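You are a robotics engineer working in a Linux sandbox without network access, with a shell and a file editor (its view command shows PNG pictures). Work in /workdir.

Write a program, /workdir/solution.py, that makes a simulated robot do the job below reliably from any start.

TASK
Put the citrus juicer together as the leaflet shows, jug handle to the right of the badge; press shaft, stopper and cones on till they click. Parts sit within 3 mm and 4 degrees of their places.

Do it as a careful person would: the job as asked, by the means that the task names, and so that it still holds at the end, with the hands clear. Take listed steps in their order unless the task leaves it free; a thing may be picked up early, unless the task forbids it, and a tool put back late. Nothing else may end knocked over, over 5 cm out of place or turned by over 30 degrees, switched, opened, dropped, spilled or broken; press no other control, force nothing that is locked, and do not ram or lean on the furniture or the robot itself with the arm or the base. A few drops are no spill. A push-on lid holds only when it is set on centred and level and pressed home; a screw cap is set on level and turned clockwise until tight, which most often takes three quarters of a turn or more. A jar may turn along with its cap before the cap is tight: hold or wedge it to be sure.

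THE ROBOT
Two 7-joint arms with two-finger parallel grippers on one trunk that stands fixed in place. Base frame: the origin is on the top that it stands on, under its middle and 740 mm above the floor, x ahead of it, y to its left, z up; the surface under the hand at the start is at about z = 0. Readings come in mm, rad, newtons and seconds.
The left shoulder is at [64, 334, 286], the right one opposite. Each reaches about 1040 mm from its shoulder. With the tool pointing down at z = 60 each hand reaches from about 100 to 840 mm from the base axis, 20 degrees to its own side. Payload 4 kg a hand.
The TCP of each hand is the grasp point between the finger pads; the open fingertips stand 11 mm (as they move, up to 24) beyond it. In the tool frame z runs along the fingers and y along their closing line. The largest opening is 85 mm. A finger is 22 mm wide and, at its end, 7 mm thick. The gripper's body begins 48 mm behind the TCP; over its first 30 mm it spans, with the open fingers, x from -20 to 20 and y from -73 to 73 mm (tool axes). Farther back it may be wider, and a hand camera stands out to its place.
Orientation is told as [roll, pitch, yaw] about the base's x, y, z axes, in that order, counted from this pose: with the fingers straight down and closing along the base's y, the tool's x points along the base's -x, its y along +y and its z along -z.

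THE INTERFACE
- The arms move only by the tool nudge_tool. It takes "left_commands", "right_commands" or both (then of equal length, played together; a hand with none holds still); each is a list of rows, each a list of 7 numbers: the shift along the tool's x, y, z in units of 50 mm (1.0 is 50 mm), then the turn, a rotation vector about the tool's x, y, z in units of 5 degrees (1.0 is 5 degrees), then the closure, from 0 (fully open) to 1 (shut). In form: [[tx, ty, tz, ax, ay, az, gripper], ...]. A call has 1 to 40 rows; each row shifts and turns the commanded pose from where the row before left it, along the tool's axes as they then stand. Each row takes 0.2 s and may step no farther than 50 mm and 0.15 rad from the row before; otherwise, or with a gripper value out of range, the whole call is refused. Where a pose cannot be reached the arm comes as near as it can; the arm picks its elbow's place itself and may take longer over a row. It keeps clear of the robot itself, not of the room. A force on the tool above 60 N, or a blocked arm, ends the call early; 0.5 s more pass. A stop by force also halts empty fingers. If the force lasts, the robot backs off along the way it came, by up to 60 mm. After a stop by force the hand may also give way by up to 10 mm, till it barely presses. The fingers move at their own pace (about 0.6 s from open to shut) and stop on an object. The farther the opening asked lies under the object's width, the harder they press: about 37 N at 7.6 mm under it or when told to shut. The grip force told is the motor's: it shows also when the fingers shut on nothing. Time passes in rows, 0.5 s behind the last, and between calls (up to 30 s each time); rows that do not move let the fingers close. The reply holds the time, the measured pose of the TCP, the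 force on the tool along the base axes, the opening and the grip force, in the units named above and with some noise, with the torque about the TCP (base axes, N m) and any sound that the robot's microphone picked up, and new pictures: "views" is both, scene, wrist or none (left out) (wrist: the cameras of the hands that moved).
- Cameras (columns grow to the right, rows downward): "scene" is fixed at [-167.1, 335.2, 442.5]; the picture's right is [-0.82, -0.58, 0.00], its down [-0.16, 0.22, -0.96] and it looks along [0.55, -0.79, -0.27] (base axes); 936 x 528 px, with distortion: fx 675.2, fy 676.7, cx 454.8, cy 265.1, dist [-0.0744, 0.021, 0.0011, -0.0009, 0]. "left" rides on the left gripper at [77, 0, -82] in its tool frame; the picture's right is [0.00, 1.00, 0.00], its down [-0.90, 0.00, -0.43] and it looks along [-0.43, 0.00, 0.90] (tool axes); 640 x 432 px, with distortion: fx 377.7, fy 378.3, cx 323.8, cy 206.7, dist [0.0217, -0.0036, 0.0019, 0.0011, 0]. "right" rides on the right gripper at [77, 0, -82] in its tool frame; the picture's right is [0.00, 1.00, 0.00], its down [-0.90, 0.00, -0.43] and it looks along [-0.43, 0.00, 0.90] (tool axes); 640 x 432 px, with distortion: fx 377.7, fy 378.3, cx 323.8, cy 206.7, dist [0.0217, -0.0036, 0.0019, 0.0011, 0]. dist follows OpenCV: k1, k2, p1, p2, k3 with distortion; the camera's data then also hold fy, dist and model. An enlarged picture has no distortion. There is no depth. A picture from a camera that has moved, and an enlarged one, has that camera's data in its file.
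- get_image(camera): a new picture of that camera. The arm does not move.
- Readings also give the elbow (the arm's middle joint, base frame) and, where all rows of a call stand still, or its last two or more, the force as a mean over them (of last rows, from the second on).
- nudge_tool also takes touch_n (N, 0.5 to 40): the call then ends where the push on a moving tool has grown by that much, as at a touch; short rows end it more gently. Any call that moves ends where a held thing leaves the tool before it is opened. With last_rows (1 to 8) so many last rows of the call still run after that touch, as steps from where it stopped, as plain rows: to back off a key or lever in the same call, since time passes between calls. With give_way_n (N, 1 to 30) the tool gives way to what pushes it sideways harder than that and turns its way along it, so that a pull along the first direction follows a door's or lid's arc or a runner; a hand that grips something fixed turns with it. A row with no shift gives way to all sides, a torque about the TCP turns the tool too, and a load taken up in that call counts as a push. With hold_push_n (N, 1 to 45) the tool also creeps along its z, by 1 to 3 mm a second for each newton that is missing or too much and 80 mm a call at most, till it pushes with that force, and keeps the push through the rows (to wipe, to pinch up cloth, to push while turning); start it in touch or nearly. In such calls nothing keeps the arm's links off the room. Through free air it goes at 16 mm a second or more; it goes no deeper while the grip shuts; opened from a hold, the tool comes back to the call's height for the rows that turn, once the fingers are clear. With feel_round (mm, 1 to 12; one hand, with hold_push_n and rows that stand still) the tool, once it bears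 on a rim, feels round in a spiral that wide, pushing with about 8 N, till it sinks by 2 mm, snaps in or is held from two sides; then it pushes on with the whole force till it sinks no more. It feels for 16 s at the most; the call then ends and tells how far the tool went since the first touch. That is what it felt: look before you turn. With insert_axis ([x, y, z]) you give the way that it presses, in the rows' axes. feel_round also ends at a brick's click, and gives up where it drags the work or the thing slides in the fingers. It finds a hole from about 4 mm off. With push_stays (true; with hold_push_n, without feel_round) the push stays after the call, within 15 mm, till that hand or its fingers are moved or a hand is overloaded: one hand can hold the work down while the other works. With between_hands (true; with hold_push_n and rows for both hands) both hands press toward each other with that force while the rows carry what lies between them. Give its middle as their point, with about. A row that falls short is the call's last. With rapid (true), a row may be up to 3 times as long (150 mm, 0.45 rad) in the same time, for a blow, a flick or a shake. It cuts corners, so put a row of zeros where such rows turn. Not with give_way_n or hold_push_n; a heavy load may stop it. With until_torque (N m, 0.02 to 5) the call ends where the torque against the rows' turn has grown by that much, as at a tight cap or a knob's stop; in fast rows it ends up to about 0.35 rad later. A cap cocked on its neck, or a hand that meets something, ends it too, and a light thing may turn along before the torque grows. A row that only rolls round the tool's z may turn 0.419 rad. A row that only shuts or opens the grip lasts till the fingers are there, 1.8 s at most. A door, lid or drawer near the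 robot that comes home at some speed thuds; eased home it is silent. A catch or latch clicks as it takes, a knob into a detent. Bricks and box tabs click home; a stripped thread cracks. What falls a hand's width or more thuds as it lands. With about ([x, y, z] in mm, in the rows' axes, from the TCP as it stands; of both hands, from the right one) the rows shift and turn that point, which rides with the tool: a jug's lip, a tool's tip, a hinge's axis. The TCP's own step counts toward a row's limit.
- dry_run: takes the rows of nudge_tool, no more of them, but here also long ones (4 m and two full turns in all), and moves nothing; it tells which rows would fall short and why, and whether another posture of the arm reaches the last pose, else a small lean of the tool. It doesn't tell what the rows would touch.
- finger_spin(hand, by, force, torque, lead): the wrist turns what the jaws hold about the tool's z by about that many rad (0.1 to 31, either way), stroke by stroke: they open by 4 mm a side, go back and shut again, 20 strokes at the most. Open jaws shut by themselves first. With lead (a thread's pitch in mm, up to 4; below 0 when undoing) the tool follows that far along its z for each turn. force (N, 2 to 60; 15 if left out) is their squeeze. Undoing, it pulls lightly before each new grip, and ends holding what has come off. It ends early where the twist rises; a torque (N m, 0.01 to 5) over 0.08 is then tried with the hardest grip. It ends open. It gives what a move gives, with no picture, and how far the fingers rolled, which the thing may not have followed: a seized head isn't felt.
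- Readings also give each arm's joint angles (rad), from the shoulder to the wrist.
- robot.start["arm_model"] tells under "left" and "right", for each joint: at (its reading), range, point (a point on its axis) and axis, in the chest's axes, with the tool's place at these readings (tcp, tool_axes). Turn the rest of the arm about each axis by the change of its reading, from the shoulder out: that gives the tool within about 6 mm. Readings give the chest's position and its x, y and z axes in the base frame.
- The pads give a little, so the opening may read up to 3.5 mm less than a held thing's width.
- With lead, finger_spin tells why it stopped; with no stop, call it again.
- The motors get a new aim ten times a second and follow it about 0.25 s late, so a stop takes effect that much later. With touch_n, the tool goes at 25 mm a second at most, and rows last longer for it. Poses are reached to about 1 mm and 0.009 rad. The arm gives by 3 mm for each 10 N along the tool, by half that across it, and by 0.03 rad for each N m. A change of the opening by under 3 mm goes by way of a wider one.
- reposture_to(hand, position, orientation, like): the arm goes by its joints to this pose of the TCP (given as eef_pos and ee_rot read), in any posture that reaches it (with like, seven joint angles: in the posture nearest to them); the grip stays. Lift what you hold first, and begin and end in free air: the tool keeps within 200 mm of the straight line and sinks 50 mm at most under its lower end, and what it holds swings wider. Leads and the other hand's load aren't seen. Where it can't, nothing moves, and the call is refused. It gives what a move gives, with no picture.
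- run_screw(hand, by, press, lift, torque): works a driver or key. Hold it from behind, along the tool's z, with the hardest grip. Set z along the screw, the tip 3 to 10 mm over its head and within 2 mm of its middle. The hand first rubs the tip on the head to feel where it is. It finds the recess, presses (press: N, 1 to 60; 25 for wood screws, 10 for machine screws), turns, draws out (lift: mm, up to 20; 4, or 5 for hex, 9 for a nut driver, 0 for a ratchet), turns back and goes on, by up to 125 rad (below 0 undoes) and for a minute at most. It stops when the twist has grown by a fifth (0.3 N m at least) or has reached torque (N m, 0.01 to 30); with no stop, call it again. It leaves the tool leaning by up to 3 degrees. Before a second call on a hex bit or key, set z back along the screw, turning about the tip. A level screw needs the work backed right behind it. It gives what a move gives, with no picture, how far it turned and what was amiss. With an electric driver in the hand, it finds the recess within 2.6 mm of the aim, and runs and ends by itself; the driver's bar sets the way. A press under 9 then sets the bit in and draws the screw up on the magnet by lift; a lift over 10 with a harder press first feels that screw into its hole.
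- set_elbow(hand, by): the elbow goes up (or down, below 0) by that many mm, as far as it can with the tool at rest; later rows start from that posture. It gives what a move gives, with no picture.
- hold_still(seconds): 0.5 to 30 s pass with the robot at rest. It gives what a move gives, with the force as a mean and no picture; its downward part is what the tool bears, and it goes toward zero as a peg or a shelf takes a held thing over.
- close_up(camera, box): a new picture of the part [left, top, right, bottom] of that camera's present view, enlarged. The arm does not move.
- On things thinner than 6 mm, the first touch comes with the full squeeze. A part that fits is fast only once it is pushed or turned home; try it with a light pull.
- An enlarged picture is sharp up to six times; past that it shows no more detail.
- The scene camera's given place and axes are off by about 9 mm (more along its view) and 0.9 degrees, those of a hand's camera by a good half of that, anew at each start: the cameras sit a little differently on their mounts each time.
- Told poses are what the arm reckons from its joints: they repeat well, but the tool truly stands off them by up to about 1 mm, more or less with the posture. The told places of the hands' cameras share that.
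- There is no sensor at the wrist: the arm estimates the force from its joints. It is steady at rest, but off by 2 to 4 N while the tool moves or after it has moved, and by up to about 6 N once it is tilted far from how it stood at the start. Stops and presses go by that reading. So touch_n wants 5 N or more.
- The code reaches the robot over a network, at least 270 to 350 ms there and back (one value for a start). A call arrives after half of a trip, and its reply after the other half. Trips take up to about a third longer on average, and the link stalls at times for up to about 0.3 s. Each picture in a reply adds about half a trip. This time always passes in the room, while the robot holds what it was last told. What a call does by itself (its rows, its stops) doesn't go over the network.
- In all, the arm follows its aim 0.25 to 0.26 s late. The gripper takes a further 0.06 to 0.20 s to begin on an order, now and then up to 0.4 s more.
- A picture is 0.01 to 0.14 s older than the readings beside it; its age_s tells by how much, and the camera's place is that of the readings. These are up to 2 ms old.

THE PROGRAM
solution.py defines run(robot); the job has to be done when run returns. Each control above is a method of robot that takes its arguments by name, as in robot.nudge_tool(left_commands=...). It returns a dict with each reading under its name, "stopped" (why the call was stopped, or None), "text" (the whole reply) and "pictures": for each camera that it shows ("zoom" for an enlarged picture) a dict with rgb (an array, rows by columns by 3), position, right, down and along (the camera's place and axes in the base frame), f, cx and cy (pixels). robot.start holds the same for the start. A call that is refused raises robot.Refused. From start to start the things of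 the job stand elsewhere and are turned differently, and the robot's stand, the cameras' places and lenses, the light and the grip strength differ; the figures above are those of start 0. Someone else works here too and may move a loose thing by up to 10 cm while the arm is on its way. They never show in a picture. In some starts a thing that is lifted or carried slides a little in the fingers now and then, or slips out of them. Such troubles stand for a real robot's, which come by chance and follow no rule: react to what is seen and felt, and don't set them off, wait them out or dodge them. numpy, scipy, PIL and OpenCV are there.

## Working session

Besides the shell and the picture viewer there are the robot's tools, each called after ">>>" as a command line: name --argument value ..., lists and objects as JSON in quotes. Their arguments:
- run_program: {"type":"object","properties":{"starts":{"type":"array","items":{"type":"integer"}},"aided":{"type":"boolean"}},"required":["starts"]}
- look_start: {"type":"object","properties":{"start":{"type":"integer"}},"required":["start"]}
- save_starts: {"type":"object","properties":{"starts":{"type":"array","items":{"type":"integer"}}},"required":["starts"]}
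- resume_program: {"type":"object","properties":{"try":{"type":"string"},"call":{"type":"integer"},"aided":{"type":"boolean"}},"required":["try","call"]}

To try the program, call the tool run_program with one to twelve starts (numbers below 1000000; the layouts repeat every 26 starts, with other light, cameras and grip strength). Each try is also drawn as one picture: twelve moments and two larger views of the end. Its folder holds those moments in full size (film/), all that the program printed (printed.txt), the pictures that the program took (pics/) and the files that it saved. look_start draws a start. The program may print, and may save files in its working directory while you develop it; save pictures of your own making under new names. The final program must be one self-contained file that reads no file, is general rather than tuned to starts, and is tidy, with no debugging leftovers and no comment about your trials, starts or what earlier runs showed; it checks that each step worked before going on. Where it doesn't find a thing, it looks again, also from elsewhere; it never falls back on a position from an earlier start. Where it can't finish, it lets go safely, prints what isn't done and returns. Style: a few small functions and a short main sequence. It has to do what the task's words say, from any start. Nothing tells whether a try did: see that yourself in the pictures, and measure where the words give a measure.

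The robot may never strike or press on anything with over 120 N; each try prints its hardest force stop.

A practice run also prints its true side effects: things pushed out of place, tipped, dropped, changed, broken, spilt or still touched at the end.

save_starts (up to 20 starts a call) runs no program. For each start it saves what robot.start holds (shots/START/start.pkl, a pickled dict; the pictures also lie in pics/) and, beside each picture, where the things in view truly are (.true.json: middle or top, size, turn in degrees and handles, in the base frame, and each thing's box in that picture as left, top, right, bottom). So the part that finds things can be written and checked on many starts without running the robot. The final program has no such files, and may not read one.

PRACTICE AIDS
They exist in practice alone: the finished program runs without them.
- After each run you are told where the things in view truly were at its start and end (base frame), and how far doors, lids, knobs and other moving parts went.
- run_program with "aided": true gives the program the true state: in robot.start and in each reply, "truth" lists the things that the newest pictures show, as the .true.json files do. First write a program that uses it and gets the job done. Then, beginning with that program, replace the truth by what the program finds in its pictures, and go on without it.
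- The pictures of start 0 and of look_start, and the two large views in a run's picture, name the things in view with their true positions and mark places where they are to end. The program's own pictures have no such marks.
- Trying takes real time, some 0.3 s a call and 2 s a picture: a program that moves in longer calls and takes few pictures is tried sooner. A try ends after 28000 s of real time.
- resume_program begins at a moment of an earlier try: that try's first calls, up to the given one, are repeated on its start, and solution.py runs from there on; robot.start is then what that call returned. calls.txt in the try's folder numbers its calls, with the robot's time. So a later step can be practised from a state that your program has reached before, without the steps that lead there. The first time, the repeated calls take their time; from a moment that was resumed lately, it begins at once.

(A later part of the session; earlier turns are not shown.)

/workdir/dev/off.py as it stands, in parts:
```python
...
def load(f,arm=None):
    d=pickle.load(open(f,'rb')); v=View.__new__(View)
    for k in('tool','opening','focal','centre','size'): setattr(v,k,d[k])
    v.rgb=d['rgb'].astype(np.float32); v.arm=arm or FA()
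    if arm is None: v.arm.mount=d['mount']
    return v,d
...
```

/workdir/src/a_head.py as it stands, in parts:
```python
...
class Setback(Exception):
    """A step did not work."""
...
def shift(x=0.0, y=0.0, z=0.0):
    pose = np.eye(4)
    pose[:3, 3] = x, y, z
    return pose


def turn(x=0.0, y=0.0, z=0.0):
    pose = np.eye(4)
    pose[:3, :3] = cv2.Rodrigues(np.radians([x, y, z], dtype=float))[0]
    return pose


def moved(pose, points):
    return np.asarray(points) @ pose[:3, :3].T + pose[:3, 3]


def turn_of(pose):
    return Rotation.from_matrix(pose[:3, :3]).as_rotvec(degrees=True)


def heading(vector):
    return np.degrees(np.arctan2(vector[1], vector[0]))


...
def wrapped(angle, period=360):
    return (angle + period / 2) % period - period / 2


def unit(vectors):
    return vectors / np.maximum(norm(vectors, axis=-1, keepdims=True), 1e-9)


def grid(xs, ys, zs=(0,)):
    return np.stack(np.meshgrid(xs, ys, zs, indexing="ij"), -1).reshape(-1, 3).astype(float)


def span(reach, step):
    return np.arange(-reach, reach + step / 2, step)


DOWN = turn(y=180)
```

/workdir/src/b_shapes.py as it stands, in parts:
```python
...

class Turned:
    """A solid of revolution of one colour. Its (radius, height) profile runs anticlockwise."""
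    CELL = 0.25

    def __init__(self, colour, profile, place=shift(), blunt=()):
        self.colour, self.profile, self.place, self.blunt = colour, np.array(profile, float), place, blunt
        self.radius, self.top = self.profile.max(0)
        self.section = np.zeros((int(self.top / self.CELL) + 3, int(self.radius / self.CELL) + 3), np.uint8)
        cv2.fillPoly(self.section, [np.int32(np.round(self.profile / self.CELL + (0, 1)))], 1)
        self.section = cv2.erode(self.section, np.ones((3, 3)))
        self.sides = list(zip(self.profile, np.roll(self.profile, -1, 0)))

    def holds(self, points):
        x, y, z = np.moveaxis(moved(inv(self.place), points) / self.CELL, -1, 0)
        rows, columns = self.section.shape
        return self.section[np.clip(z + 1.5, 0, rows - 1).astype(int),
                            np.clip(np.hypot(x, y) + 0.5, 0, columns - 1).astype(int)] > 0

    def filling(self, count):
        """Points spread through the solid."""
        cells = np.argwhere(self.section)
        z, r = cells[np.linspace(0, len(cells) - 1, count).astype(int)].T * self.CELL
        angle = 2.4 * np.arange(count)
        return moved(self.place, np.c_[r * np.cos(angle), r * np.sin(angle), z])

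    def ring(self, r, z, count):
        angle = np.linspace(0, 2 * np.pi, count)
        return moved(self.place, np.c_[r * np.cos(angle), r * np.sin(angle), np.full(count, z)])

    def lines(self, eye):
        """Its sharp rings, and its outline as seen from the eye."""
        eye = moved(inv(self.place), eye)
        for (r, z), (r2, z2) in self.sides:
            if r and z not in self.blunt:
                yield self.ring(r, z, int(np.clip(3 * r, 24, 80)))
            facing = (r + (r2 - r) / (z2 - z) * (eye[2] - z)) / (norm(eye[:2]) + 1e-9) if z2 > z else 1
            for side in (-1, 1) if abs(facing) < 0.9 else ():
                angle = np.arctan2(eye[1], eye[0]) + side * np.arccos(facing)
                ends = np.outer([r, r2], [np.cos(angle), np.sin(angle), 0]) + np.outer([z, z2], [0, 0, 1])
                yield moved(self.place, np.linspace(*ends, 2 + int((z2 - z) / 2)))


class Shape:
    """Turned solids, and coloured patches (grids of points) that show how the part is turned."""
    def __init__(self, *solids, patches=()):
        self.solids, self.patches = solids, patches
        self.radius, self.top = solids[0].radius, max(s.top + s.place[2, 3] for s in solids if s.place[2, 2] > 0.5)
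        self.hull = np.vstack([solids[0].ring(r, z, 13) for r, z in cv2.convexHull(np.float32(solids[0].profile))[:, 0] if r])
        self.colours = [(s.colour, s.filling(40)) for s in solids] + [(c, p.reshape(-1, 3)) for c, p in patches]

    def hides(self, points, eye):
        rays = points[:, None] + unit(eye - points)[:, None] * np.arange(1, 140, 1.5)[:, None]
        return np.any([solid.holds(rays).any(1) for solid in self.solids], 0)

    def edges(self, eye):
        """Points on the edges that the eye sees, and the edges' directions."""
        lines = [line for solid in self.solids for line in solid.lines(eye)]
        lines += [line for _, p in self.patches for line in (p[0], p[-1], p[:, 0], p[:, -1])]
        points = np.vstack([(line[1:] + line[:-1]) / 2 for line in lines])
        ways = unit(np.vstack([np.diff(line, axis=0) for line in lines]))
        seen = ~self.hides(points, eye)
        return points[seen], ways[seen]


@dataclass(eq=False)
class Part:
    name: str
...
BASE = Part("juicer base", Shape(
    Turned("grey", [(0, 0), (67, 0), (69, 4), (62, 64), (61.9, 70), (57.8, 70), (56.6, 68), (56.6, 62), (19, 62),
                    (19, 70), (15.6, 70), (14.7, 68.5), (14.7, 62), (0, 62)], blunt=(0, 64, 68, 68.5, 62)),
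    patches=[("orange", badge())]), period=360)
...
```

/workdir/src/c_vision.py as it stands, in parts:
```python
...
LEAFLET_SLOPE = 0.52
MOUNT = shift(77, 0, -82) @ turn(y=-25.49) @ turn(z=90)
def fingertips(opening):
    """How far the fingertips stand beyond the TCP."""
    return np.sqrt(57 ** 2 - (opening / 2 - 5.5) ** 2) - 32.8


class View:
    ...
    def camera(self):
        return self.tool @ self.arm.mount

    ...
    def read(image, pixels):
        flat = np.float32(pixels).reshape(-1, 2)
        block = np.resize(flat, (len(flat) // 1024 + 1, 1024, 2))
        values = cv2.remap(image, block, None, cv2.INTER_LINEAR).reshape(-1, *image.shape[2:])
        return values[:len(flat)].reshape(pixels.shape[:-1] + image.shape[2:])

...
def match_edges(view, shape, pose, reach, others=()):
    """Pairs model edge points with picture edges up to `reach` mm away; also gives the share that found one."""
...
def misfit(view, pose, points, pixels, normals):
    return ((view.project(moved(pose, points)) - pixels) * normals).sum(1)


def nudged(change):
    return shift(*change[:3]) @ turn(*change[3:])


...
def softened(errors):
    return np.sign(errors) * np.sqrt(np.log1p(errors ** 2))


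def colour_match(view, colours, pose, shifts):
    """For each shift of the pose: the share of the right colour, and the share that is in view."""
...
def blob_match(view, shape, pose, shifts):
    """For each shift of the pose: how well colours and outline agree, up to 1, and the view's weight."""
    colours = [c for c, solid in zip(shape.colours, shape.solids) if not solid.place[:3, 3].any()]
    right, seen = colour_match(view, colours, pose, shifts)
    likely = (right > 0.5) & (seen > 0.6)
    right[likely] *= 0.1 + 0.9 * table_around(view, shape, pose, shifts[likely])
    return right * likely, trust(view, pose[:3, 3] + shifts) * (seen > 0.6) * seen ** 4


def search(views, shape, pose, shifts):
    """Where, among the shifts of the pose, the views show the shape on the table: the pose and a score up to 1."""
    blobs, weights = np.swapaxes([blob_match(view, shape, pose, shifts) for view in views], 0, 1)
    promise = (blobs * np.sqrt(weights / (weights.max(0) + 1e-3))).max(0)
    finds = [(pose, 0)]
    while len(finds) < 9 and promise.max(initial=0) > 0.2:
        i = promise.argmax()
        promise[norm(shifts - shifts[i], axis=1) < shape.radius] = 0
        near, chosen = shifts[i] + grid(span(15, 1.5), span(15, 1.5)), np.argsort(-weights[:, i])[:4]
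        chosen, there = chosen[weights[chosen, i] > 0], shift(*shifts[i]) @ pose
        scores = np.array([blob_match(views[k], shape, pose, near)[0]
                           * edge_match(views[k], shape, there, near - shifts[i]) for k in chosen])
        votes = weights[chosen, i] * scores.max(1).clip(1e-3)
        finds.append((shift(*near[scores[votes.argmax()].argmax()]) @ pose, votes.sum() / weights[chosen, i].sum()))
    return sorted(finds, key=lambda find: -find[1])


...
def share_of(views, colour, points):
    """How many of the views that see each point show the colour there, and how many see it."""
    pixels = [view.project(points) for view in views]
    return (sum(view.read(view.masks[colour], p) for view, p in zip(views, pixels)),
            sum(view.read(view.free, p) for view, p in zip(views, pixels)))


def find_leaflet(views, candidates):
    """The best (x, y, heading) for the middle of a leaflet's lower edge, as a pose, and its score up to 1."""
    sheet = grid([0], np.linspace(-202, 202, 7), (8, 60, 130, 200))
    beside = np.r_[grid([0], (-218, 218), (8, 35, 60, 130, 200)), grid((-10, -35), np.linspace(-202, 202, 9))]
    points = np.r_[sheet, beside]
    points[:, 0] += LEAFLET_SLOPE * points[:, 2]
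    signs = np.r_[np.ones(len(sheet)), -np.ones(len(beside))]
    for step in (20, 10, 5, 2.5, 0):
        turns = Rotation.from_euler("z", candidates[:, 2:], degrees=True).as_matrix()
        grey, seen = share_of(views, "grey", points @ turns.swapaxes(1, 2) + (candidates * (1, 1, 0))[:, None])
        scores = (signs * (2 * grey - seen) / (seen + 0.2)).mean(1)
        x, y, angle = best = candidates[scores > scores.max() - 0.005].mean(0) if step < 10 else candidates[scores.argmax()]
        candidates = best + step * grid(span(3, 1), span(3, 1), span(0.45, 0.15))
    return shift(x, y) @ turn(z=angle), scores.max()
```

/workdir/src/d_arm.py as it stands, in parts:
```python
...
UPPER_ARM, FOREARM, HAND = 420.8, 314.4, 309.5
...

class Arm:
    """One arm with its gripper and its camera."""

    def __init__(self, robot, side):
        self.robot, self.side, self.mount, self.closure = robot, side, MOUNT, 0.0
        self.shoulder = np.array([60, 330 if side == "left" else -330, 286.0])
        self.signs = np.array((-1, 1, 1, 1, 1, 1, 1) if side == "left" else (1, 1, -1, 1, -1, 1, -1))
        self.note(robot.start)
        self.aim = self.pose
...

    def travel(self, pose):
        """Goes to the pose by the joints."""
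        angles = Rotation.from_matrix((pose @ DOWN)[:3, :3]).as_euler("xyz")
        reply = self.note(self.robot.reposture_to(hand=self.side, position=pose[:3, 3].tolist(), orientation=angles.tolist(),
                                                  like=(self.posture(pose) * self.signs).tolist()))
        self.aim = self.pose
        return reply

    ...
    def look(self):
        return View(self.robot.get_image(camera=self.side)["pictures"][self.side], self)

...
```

View /workdir/dev/v.png

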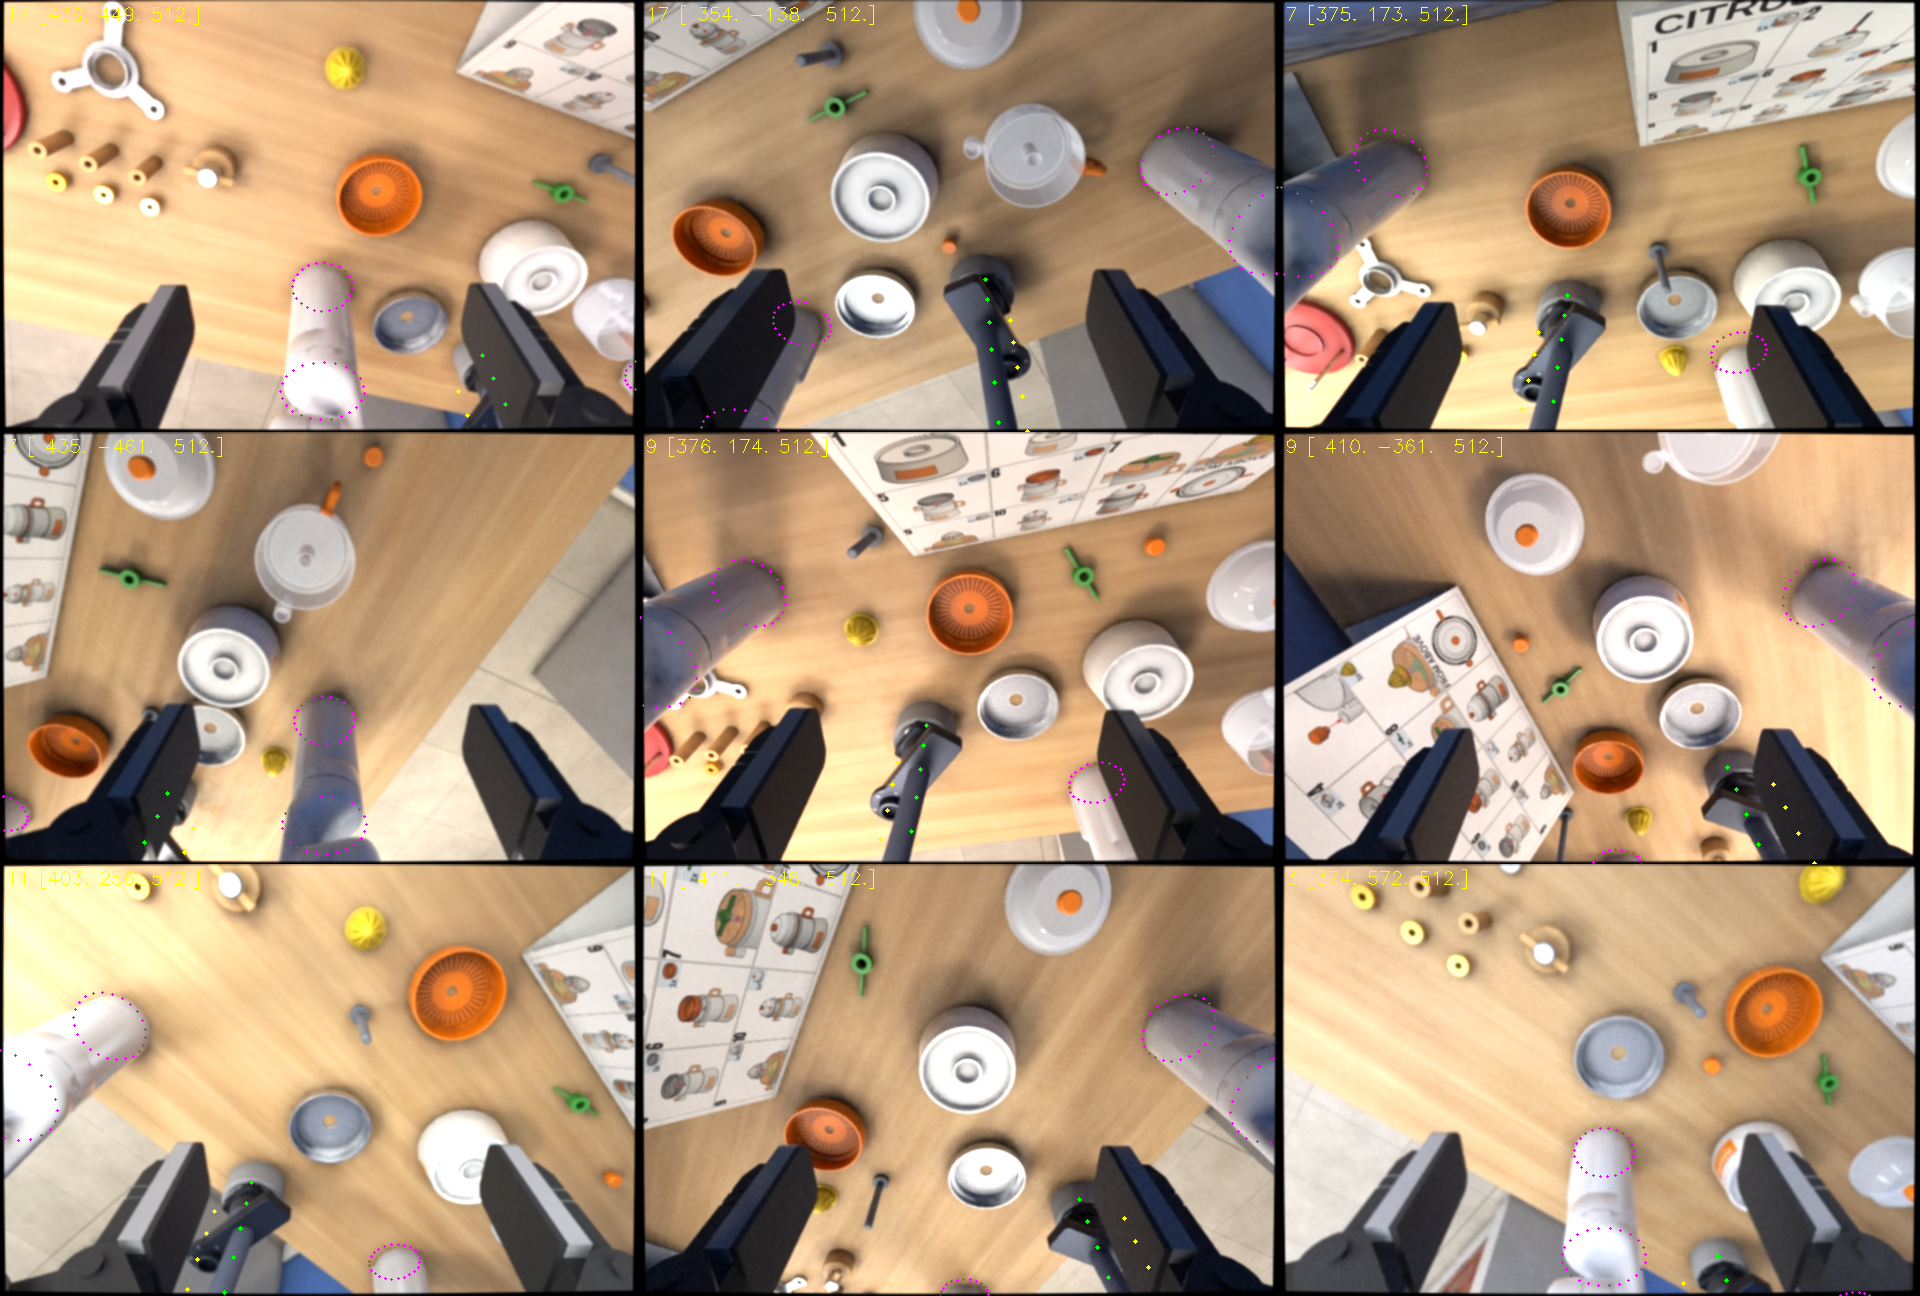

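```bash
cd /workdir && rm runs/011_start1/*[bdef]*.pkl; python - <<'EOF'
s=open('src/b_shapes.py').read()
a=s.index('class Turned'); b=s.index('    def holds')
s=s[:a]+'''class Turned:
    """A solid of revolution of one colour. Its (radius, height) profile runs anticlockwise;
    at the `blunt` heights its corners show no edge."""
    CELL = 0.25

    def __init__(self, colour, profile, place=shift(), blunt=()):
        self.colour, self.profile, self.place, self.blunt = colour, np.array(profile, float), place, blunt
        self.section = np.zeros((self.profile.max(0)[::-1] / self.CELL + 3).astype(int), np.uint8)
        cv2.fillPoly(self.section, [np.int32(np.round(self.profile / self.CELL + (0, 1)))], 1)
        self.section = cv2.erode(self.section, np.ones((3, 3)))
        self.hull = np.vstack([self.ring(r, z, 13) for r, z in cv2.convexHull(np.float32(profile))[:, 0] if r])

'''+s[b:]
s=s.replace("in self.sides:","in zip(self.profile, np.roll(self.profile, -1, 0)):")
a=s.index('        self.solids, self.patches = '); b=s.index('    def hides')
s=s[:a]+'''        self.solids, self.patches = solids, patches
        centred = tuple(s for s in solids if norm(s.place[:2, 2:]) < 1e-6)
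        self.core = self if centred == solids and not patches else Shape(*centred)
        self.pieces = [s.hull for s in solids] + [p.reshape(-1, 3) for _, p in patches]
        self.hull = np.vstack(self.pieces)
        self.radius, self.top = norm(self.hull[:, :2], axis=1).max(), self.hull[:, 2].max()
        self.colours = [(s.colour, s.filling(40)) for s in solids] + [(c, p.reshape(-1, 3)) for c, p in patches]

    def topped(self, other, place):
        """This shape with the other one on it."""
        added = [Turned(s.colour, s.profile, place @ s.place, s.blunt) for s in other.solids]
        return Shape(*self.solids, *added, patches=self.patches if other.core is other else ())

    def drums(self, pose):
        """Upright cylinders (x, y, z, radius, half height) that cover the shape."""
        outer = [p for p in self.pieces if norm(p[:, :2], axis=1).max() > self.core.radius + 1]
        pieces = [moved(pose, p) for p in [s.hull for s in self.core.solids] + outer]
        middles = [(p.min(0) + p.max(0)) / 2 for p in pieces]
        return np.array([[*m, norm((p - m)[:, :2], axis=1).max(), np.ptp(p[:, 2]) / 2] for p, m in zip(pieces, middles)])

'''+s[b:]
open('src/b_shapes.py','w').write(s)

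s=open('src/c_vision.py').read()
s=s.replace('''    colours = [c for c, solid in zip(shape.colours, shape.solids) if not solid.place[:3, 3].any()]
    right, seen = colour_match(view, colours, pose, shifts)
''','''    right, seen = colour_match(view, shape.colours, pose, shifts)
''')
s=s.replace("< shape.radius] = 0","< max(shape.radius, 25)] = 0").replace("len(finds) < 9","len(finds) < 6").replace("    finds = [(pose, 0)]\n","    finds = []\n").replace("return sorted(finds, key=lambda find: -find[1])","return finds").replace("on the table: the pose and a score up to 1","on the table: poses, with scores up to 1")
a=s.index('def find_leaflet')
s=s[:a]+'''def leaflet_match(views, candidates):
    """For each (x, y, heading) of the middle of a leaflet's lower edge: how well the views agree, up to 1."""
    sheet = grid([0], np.linspace(-202, 202, 7), (8, 60, 130, 200))
    beside = np.r_[grid([0], (-218, 218), (8, 35, 60, 130, 200)), grid((-10, -35), np.linspace(-202, 202, 9))]
    points, signs = np.r_[sheet, beside], np.r_[np.ones(len(sheet)), -np.ones(len(beside))]
    points[:, 0] += LEAFLET_SLOPE * points[:, 2]
    turns = Rotation.from_euler("z", candidates[:, 2:], degrees=True).as_matrix()
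    grey, seen = share_of(views, "grey", points @ turns.swapaxes(1, 2) + (candidates * (1, 1, 0))[:, None])
    return (signs * (2 * grey - seen) / (seen + 0.2)).mean(1)


def find_leaflet(views, base):
    """The pose of the leaflet that stands behind the juicer's base, and its score up to 1."""
    x, y, angle = grid(np.arange(100, 500, 20), span(260, 20), span(70, 7)).T
    spots = (x + 1j * y) * np.exp(1j * np.radians(angle)) + complex(*base[:2, 3])
    candidates = np.c_[spots.real, spots.imag, angle]
    for step in (16, 8, 4, 2):
        leaders = candidates[np.argsort(leaflet_match(views, candidates))[-12:]]
        candidates = np.vstack(leaders[:, None] + step * grid(span(2, 1), span(2, 1), span(0.3, 0.15)))
    scores = leaflet_match(views, candidates)
    x, y, angle = candidates[scores > scores.max() - 0.005].mean(0)
    return shift(x, y) @ turn(z=angle), scores.max()


def fit_mount(arm, shape, sightings):
    """Corrects the camera's place on the hand so that all (view, pose) show the shape at one spot.
    Gives the largest mismatch that is left."""
    pairs = [match_edges(view, shape, pose, 0.8)[:3] for view, pose in sightings]
    first = sightings[0][1]

    def misfits(x):
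        arm.mount = MOUNT @ nudged(x[:6])
        pose = shift(x[6], x[7], -first[2, 3]) @ first @ np.diag([1 + x[8] / 100] * 2 + [1, 1])
        return [misfit(view, pose, *pair) / view.scale(pose[:3, 3]) for (view, _), pair in zip(sightings, pairs)]

    x, spread = np.zeros(9), np.array([4, 4, 4, 0.5, 0.5, 0.5, 30, 30, 0.5])
    for scale in (5, 0.2):
        x = least_squares(lambda x: np.r_[softened(np.concatenate(misfits(x)) / scale), x / spread], x).x
    return max(np.abs(errors).mean() for errors in misfits(x))


'''
open('src/c_vision.py','w').write(s)

s=open('src/d_arm.py').read()
a=s.index('class Arm'); b=s.index('    def travel')
s=s[:a]+'''def hand_drums(tool, opening):
    """Upright cylinders (x, y, z, radius, half height) that cover the fingers, the camera and the wrist."""
    half, tip = opening / 2, fingertips(opening)
    side = [(-5, half + 3, tip - 6.5, 6.5), (5, half + 3, tip - 6.5, 6.5), (0, half + 5, tip - 24, 12),
            (0, half + 12, tip - 46, 16), (0, 26 + 0.6 * half, -54, 23), (0, 30, -90, 35)]
    balls = np.r_[side, np.multiply(side, (1, -1, 1, 1)), [(82, 0, -95, 32), (0, 0, -135, 48), (0, 0, -225, 80)]]
    return np.c_[moved(tool, balls[:, :3]), balls[:, 3], balls[:, 3]]


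class Arm:
    """One arm with its gripper and its camera."""

    def __init__(self, robot, side):
        self.robot, self.side, self.mount, self.closure = robot, side, MOUNT, 0.0
        self.shoulder = np.array([60, 330 if side == "left" else -330, 286.0])
        self.signs = np.array((-1, 1, 1, 1, 1, 1, 1) if side == "left" else (1, 1, -1, 1, -1, 1, -1))
        self.load, self.hold = None, None       # the part in the fingers, and its pose in the tool frame
        self.note(robot.start)
        self.aim, self.home = self.pose, self.aloft(self.bearing(self.pose))

    def note(self, reply):
        position, angles, self.force, self.opening, joints = (
            np.array(reply[f"{self.side}_{key}"]) for key in ("eef_pos", "ee_rot", "ft_force", "width", "joint angles"))
        self.pose = shift(*position) @ turn(*Rotation.from_euler("xyz", angles).as_rotvec(degrees=True)) @ DOWN
        self.joints = joints * self.signs
        return reply

    def bearing(self, pose):
        return heading(pose[:3, 3] - self.shoulder)

    def distance(self, pose):
        return norm(pose[:2, 3] - self.shoulder[:2])

    def aloft(self, bearing, yaw=180, reach=320):
        """A pose high over the table, with the upper arm about upright."""
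        return shift(*self.shoulder[:2]) @ turn(z=bearing) @ shift(reach, 0, 430) @ turn(z=yaw) @ DOWN

    def posture(self, pose):
        """The joint angles that reach the pose with the elbow up, or None."""
        wrist = moved(pose, (0, 0, -HAND)) - self.shoulder
        if not 255 < norm(wrist) < 724:
            return None
        elbow = np.arccos((wrist @ wrist - UPPER_ARM ** 2 - FOREARM ** 2) / (2 * UPPER_ARM * FOREARM))
        swing = np.arctan2(wrist[1], wrist[0])
        lean = np.arctan2(norm(wrist[:2]), wrist[2]) - np.arcsin(FOREARM * np.sin(elbow) / norm(wrist))
        hand = turn(y=-np.degrees(lean + elbow)) @ turn(z=-np.degrees(swing)) @ pose
        twist = wrapped(heading(hand[:, 2]), 180) if abs(hand[1, 2]) > 0.02 else 0
        hand = turn(z=-twist) @ hand
        joints = np.r_[swing, lean, 0, elbow, np.radians(twist), np.arctan2(*hand[::2, 2]), np.arctan2(*-hand[1, :2])]
        return joints if (np.abs(joints) < (2.2, 2.1, 1, 2.5, 2, 1.98, 2.9)).all() else None

    def drums(self, joints, opening):
        """Upright cylinders that cover the forearm, the hand and its load."""
        swing, lean, _, bend, twist, pitch, roll = np.degrees(joints)
        elbow = shift(*self.shoulder) @ turn(z=swing) @ turn(y=lean) @ shift(z=UPPER_ARM) @ turn(y=bend)
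        tool = elbow @ shift(z=FOREARM) @ turn(z=twist) @ turn(y=pitch) @ turn(z=roll + 180) @ shift(z=HAND)
        forearm = np.c_[moved(elbow, grid([0], [0], np.linspace(0, FOREARM, 4))), np.full((4, 2), 55)]
        return np.vstack([forearm, hand_drums(tool, opening), *([self.load.shape.drums(tool @ self.hold)] if self.load else [])])

    def raised(self, pose, height):
        """The pose at that height or above, drawn toward the middle of the arm's range as far as needed."""
        inward = unit((self.shoulder - pose[:3, 3]) * (1, 1, 0)) * (self.distance(pose) - 330)
        poses = (shift(*share * inward) @ shift(z=max(height - pose[2, 3], 0)) @ pose for share in np.linspace(0, 1, 21))
        return next((p for p in poses if self.posture(p) is not None), pose)

'''+s[b:]
open('src/d_arm.py','w').write(s)
EOF
python - <<'EOF'
import pickle
s=pickle.load(open('/workdir/shots/0/start.pkl','rb'))
for h in('left','right'): print([j['range'] for j in s['arm_model'][h]['joints']] if 'joints' in s['arm_model'][h] else s['arm_model'][h])
EOF
```

```text
{'at': [0.76655, 0.58242, 0.04782, 0.84631, -0.02705, 1.71356, 2.41222], 'range': [[-3.05433, 3.05433], [-2.19911, 2.19911], [-3.05433, 3.05433], [0.03491, 2.53073], [-3.05433, 3.05433], [-2.04204, 2.04204], [-3.05433, 3.05433]], 'point': [[60.0, 330.0, -128.3], [63.7, 333.9, 0.0], [151.5, 258.2, 175.7], [230.6, 173.2, 351.2], [380.1, 30.8, 380.7], [458.1, -39.3, 395.7], [457.9, -39.5, 228.3]], 'axis': [[0.0, 0.0, -1.0], [0.6936, 0.7203, 0.0], [0.3963, -0.3816, 0.8351], [0.664, 0.7472, 0.0263], [0.7374, -0.6603, 0.142], [0.6671, 0.7449, -0.0004], [-0.0005, -0.0001, -1.0]], 'slides': [False, False, False, False, False, False, False], 'tcp': [457.8, -39.5, 86.2], 'tool_axes': [[-1.0, 0.001, 0.0005], [0.001, 1.0, -0.0001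], [-0.0005, -0.0001, -1.0]]}
{'at': [-0.95539, 0.42569, 0.4667, 1.38248, -0.19094, 1.37654, -1.71985], 'range': [[-3.05433, 3.05433], [-2.19911, 2.19911], [-3.05433, 3.05433], [0.03491, 2.53073], [-3.05433, 3.05433], [-2.04204, 2.04204], [-3.05433, 3.05433]], 'point': [[60.0, -330.0, -128.3], [55.6, -333.1, 0.0], [100.6, -407.7, 191.6], [156.9, -477.5, 382.1], [193.3, -678.7, 340.9], [208.8, -781.5, 320.6], [209.1, -781.6, 153.1]], 'axis': [[0.0, 0.0, 1.0], [0.8165, 0.5773, 0.0], [-0.2384, 0.3372, -0.9107], [0.9658, 0.181, -0.1858], [-0.145, 0.9707, 0.1918], [0.989, 0.1477, 0.0005], [-0.0007, 0.0011, 1.0]], 'slides': [False, False, False, False, False, False, False], 'tcp': [209.2, -781.8, 11.1], 'tool_axes': [[-1.0, 0.0007, -0.0007], [0.0007, 1.0, -0.0011], [0.0007, -0.0011, -1.0]]}
```

```bash
cd /workdir && awk '/===== fine/{p=1} /===== pulp str/{exit} p{print}' runs/011_start1/printed.txt | head -12 | cut -c1-200
cat > src/e_bench.py <<'EOF'
# ---------------------------------------------------------------- the table

POSTS = np.array([(60, 330, 170, 52, 170), (60, -330, 170, 52, 170), *((x, 0, 45, 45, 45) for x in (0, -40, -80)),
                  *((-z / 5, 0, z, 28, 25) for z in range(100, 800, 50))], float)
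KIT_REACH = 460     # the kit lies this far to either side of its leaflet


def gap_between(drums, others):
    sideways = cdist(drums[:, :2], others[:, :2]) - drums[:, 3:4] - others[:, 3]
    return np.maximum(sideways, np.abs(drums[:, 2:3] - others[:, 2]) - drums[:, 4:] - others[:, 4]).min()


class Bench:
    """The two arms and what they know of the table. One arm works while the other waits at its home."""

    def __init__(self, robot):
        self.arms = [Arm(robot, "left"), Arm(robot, "right")]
        self.arm = self.arms[1]
        self.juicer = replace(BASE)             # grows by each part
        self.juicer_seen_by = None
        self.places = {}                        # of the juicer and the loose parts
        self.leaflet = self.front = self.back = self.right = None

    def note_table(self, views):
        """Finds the table's edges, in the leaflet's frame. Walls stand at the back and on the right."""
        xs, ys = np.arange(-900, 500, 10), np.arange(-900, 500, 10)
        wood, seen = share_of(views, "wood", moved(self.leaflet, grid(xs, ys)))
        bare = cv2.morphologyEx(np.uint8(wood > 0.6 * seen + 0.3).reshape(len(xs), -1), cv2.MORPH_OPEN, np.ones((5, 5)))
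        self.front, self.back = xs[bare.sum(1) > 8][[0, -1]]
        self.right = ys[bare.sum(0) > 8][0]

    def open_spots(self, spots):
        """Those of the spots where a part of the kit can lie."""
        x, y, _ = moved(inv(self.leaflet), spots).T
        under_leaflet = (np.abs(y) < 210) & (x > 0)
        return spots[(x > self.front) & (x < self.back) & ~under_leaflet & (cdist(spots[:, :2], POSTS[:5, :2]).min(1) > 60)]

    def things(self, ignore=()):
        sheet = grid([15], span(200, 25), np.arange(10, 270, 20))
        sheet[:, 0] += LEAFLET_SLOPE * sheet[:, 2]
        return np.vstack([POSTS, np.c_[moved(self.leaflet, sheet), np.full((len(sheet), 2), (20, 10))],
                          *(part.shape.drums(pose) for part, pose in self.places.items() if part not in ignore)])

    def obstacles(self, arm, ignore=()):
        other = self.arms[arm is self.arms[0]]
        return np.vstack([self.things(ignore), other.drums(other.posture(other.home), 85), (*other.shoulder[:2], 500, 60, 200)])

    def clearance(self, drums, obstacles):
        x, y, z = moved(inv(self.leaflet), drums[:, :3]).T
        walls = (np.minimum(self.back - x, y - self.right) - drums[:, 3]).min() - 10
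        return min(walls, gap_between(drums, obstacles)) if (z > drums[:, 4]).all() else -1

    def route_clearance(self, arm, poses):
        obstacles, postures = self.obstacles(arm, [arm.load]), [arm.posture(pose) for pose in poses]
        postures = [arm.joints if joints is None else joints for joints in postures]
        return min(self.clearance(arm.drums(joints, arm.opening), obstacles) for start, end in zip(postures, postures[1:])
                   for joints in np.linspace(start, end, 2 + int(25 * np.abs(end - start).max())))

    def ranked(self, options, opening, ignore=()):
        """Of the options (cost, arm, poses, ...), those whose poses are reached with room to spare, the best first."""
        obstacles, ranking = {arm: self.obstacles(arm, ignore) for arm in self.arms}, []
        for cost, arm, poses, *rest in options:
            postures = [arm.posture(pose) for pose in poses]
            if any(joints is None for joints in postures):
                continue
            room = min(self.clearance(arm.drums(joints, opening), obstacles[arm]) for joints in postures)
            effort = np.abs(postures[0] - arm.joints).max() + 5 * abs(postures[0][4]) + 15 * (arm is not self.arm)
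            if room > 3:
                ranking.append((cost + effort + 150 / min(room, 40), arm, poses, *rest))
        return sorted(ranking, key=lambda option: option[0])

    def choose_home(self, arm):
        """Swings the arm's home outward as far as the walls allow."""
        side = np.sign(arm.shoulder[1])
        for bearing in np.arange(side * arm.bearing(arm.home), 70, 5):
            pose = arm.aloft(side * bearing)
            if self.clearance(arm.drums(arm.posture(pose), 85), POSTS) < 40:
                break
            arm.home = pose

    def go(self, arm, goal):
        """Takes the tool to the goal, over whatever stands in its way."""
        if arm is not self.arm:
            self.go(self.arm, self.arm.home)
            self.arm = arm
        enough = min(25, *(self.route_clearance(arm, [pose, pose]) - 2 for pose in (arm.aim, goal)))
        for height in range(0, 460, 30):
            route = [arm.raised(arm.aim, height), arm.raised(goal, height), goal]
            if self.route_clearance(arm, [arm.aim] + route) > enough:
                break
        else:
            raise Setback("there is no free way for the hand")
        for pose in route:
            if not is_near(arm.aim, pose, 1, 1):
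                arm.travel(pose)

    def look_at(self, point, distance, arms=None, side=None):
        """Takes a camera to where it looks down on the point, from that side if one is given."""
        options = []
        for arm, yaw, tilt, nearer in product(arms or self.arms, range(0, 360, 20), (0, -20, 20, 40, 60), (0, 0.2, 0.35)):
            yaw += arm.bearing(shift(*point))
            pose = shift(*point) @ turn(z=yaw) @ DOWN @ turn(y=tilt) @ inv(MOUNT @ turn(x=7) @ shift(z=distance * (1 - nearer)) @ inv(turn(*turn_of(MOUNT @ turn(x=7)))))
            cost = abs(tilt) / 3 + 40 * nearer + (0 if side is None else abs(wrapped(yaw + 180 - side)) / 3 + max(tilt, 0))
            options.append((cost, arm, [pose]))
        for _, arm, (pose,) in self.ranked(options, 85):
            self.go(arm, pose)
            return arm.look()
        raise Setback("no camera can be taken to the spot")


EOF
```

```text
===== fine juice sieve
#76 t162.5 repos r [262.3, 44.0, 161.6] [0.0, 0.0, -2.071] F [-0.9, -1.3, -1.6] w 34.5 0.1  
fine juice sieve fit [249.62  21.28   0.  ] [  0.   0. 144.] 0.9665551839464883 ([250.0, 21.0, 14.0], 144.0, 0, [0.0, 27.0])
#78 t164.7 nudge r [262.3, 44.3, 161.6] [0.0, -0.002, -2.07] F [0.5, -0.2, -0.6] w 23.5 0.1  
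#79 t167.1 nudge r [304.1, -7.9, 66.5] [0.0, -0.003, -2.063] F [0.2, -0.2, -1.4] w 23.5 0.2  
#80 t169.3 nudge r [304.4, -7.3, 41.3] [0.0, -0.003, -2.063] F [0.4, 1.3, -0.3] w 23.5 0.1 {'touch_n': 10} 
#81 t171.1 nudge r [304.4, -7.3, 41.2] [0.0, -0.003, -2.063] F [0.7, -0.6, 0.5] w 2.8 35.0  
  closed [ -0.18 -62.56  41.21] 0.589041095890411 ([252.0, 22.0, 14.0], 143.0, 0, [0.0, 27.0])
  inhand 3b2 d [ 0.84  0.37 -0.26] [-1.1   0.37  0.45] 0.65 [249.81  22.49   0.26] ([252.0, 22.0, 14.0], 143.0, 0, [0.0, 27.0])
#84 t174.9 nudge r [303.9, -7.7, 171.1] [0.0, -0.004, -2.061] F [1.1, 0.2, -0.5] w 2.8 34.6  
  inhand 3c d [ 0.94  0.91 -0.25] [-2.28 -0.52  0.81] 0.62 [249.82  21.88 130.13] ([252.0, 21.0, 143.0], 143.0, 0, [129.0, 157.0])
#86 t177.5 nudge r [304.2, -7.8, 232.1] [0.0, -0.004, -2.061] F [0.8, -0.5, -1.3] w 2.8 34.8  
```

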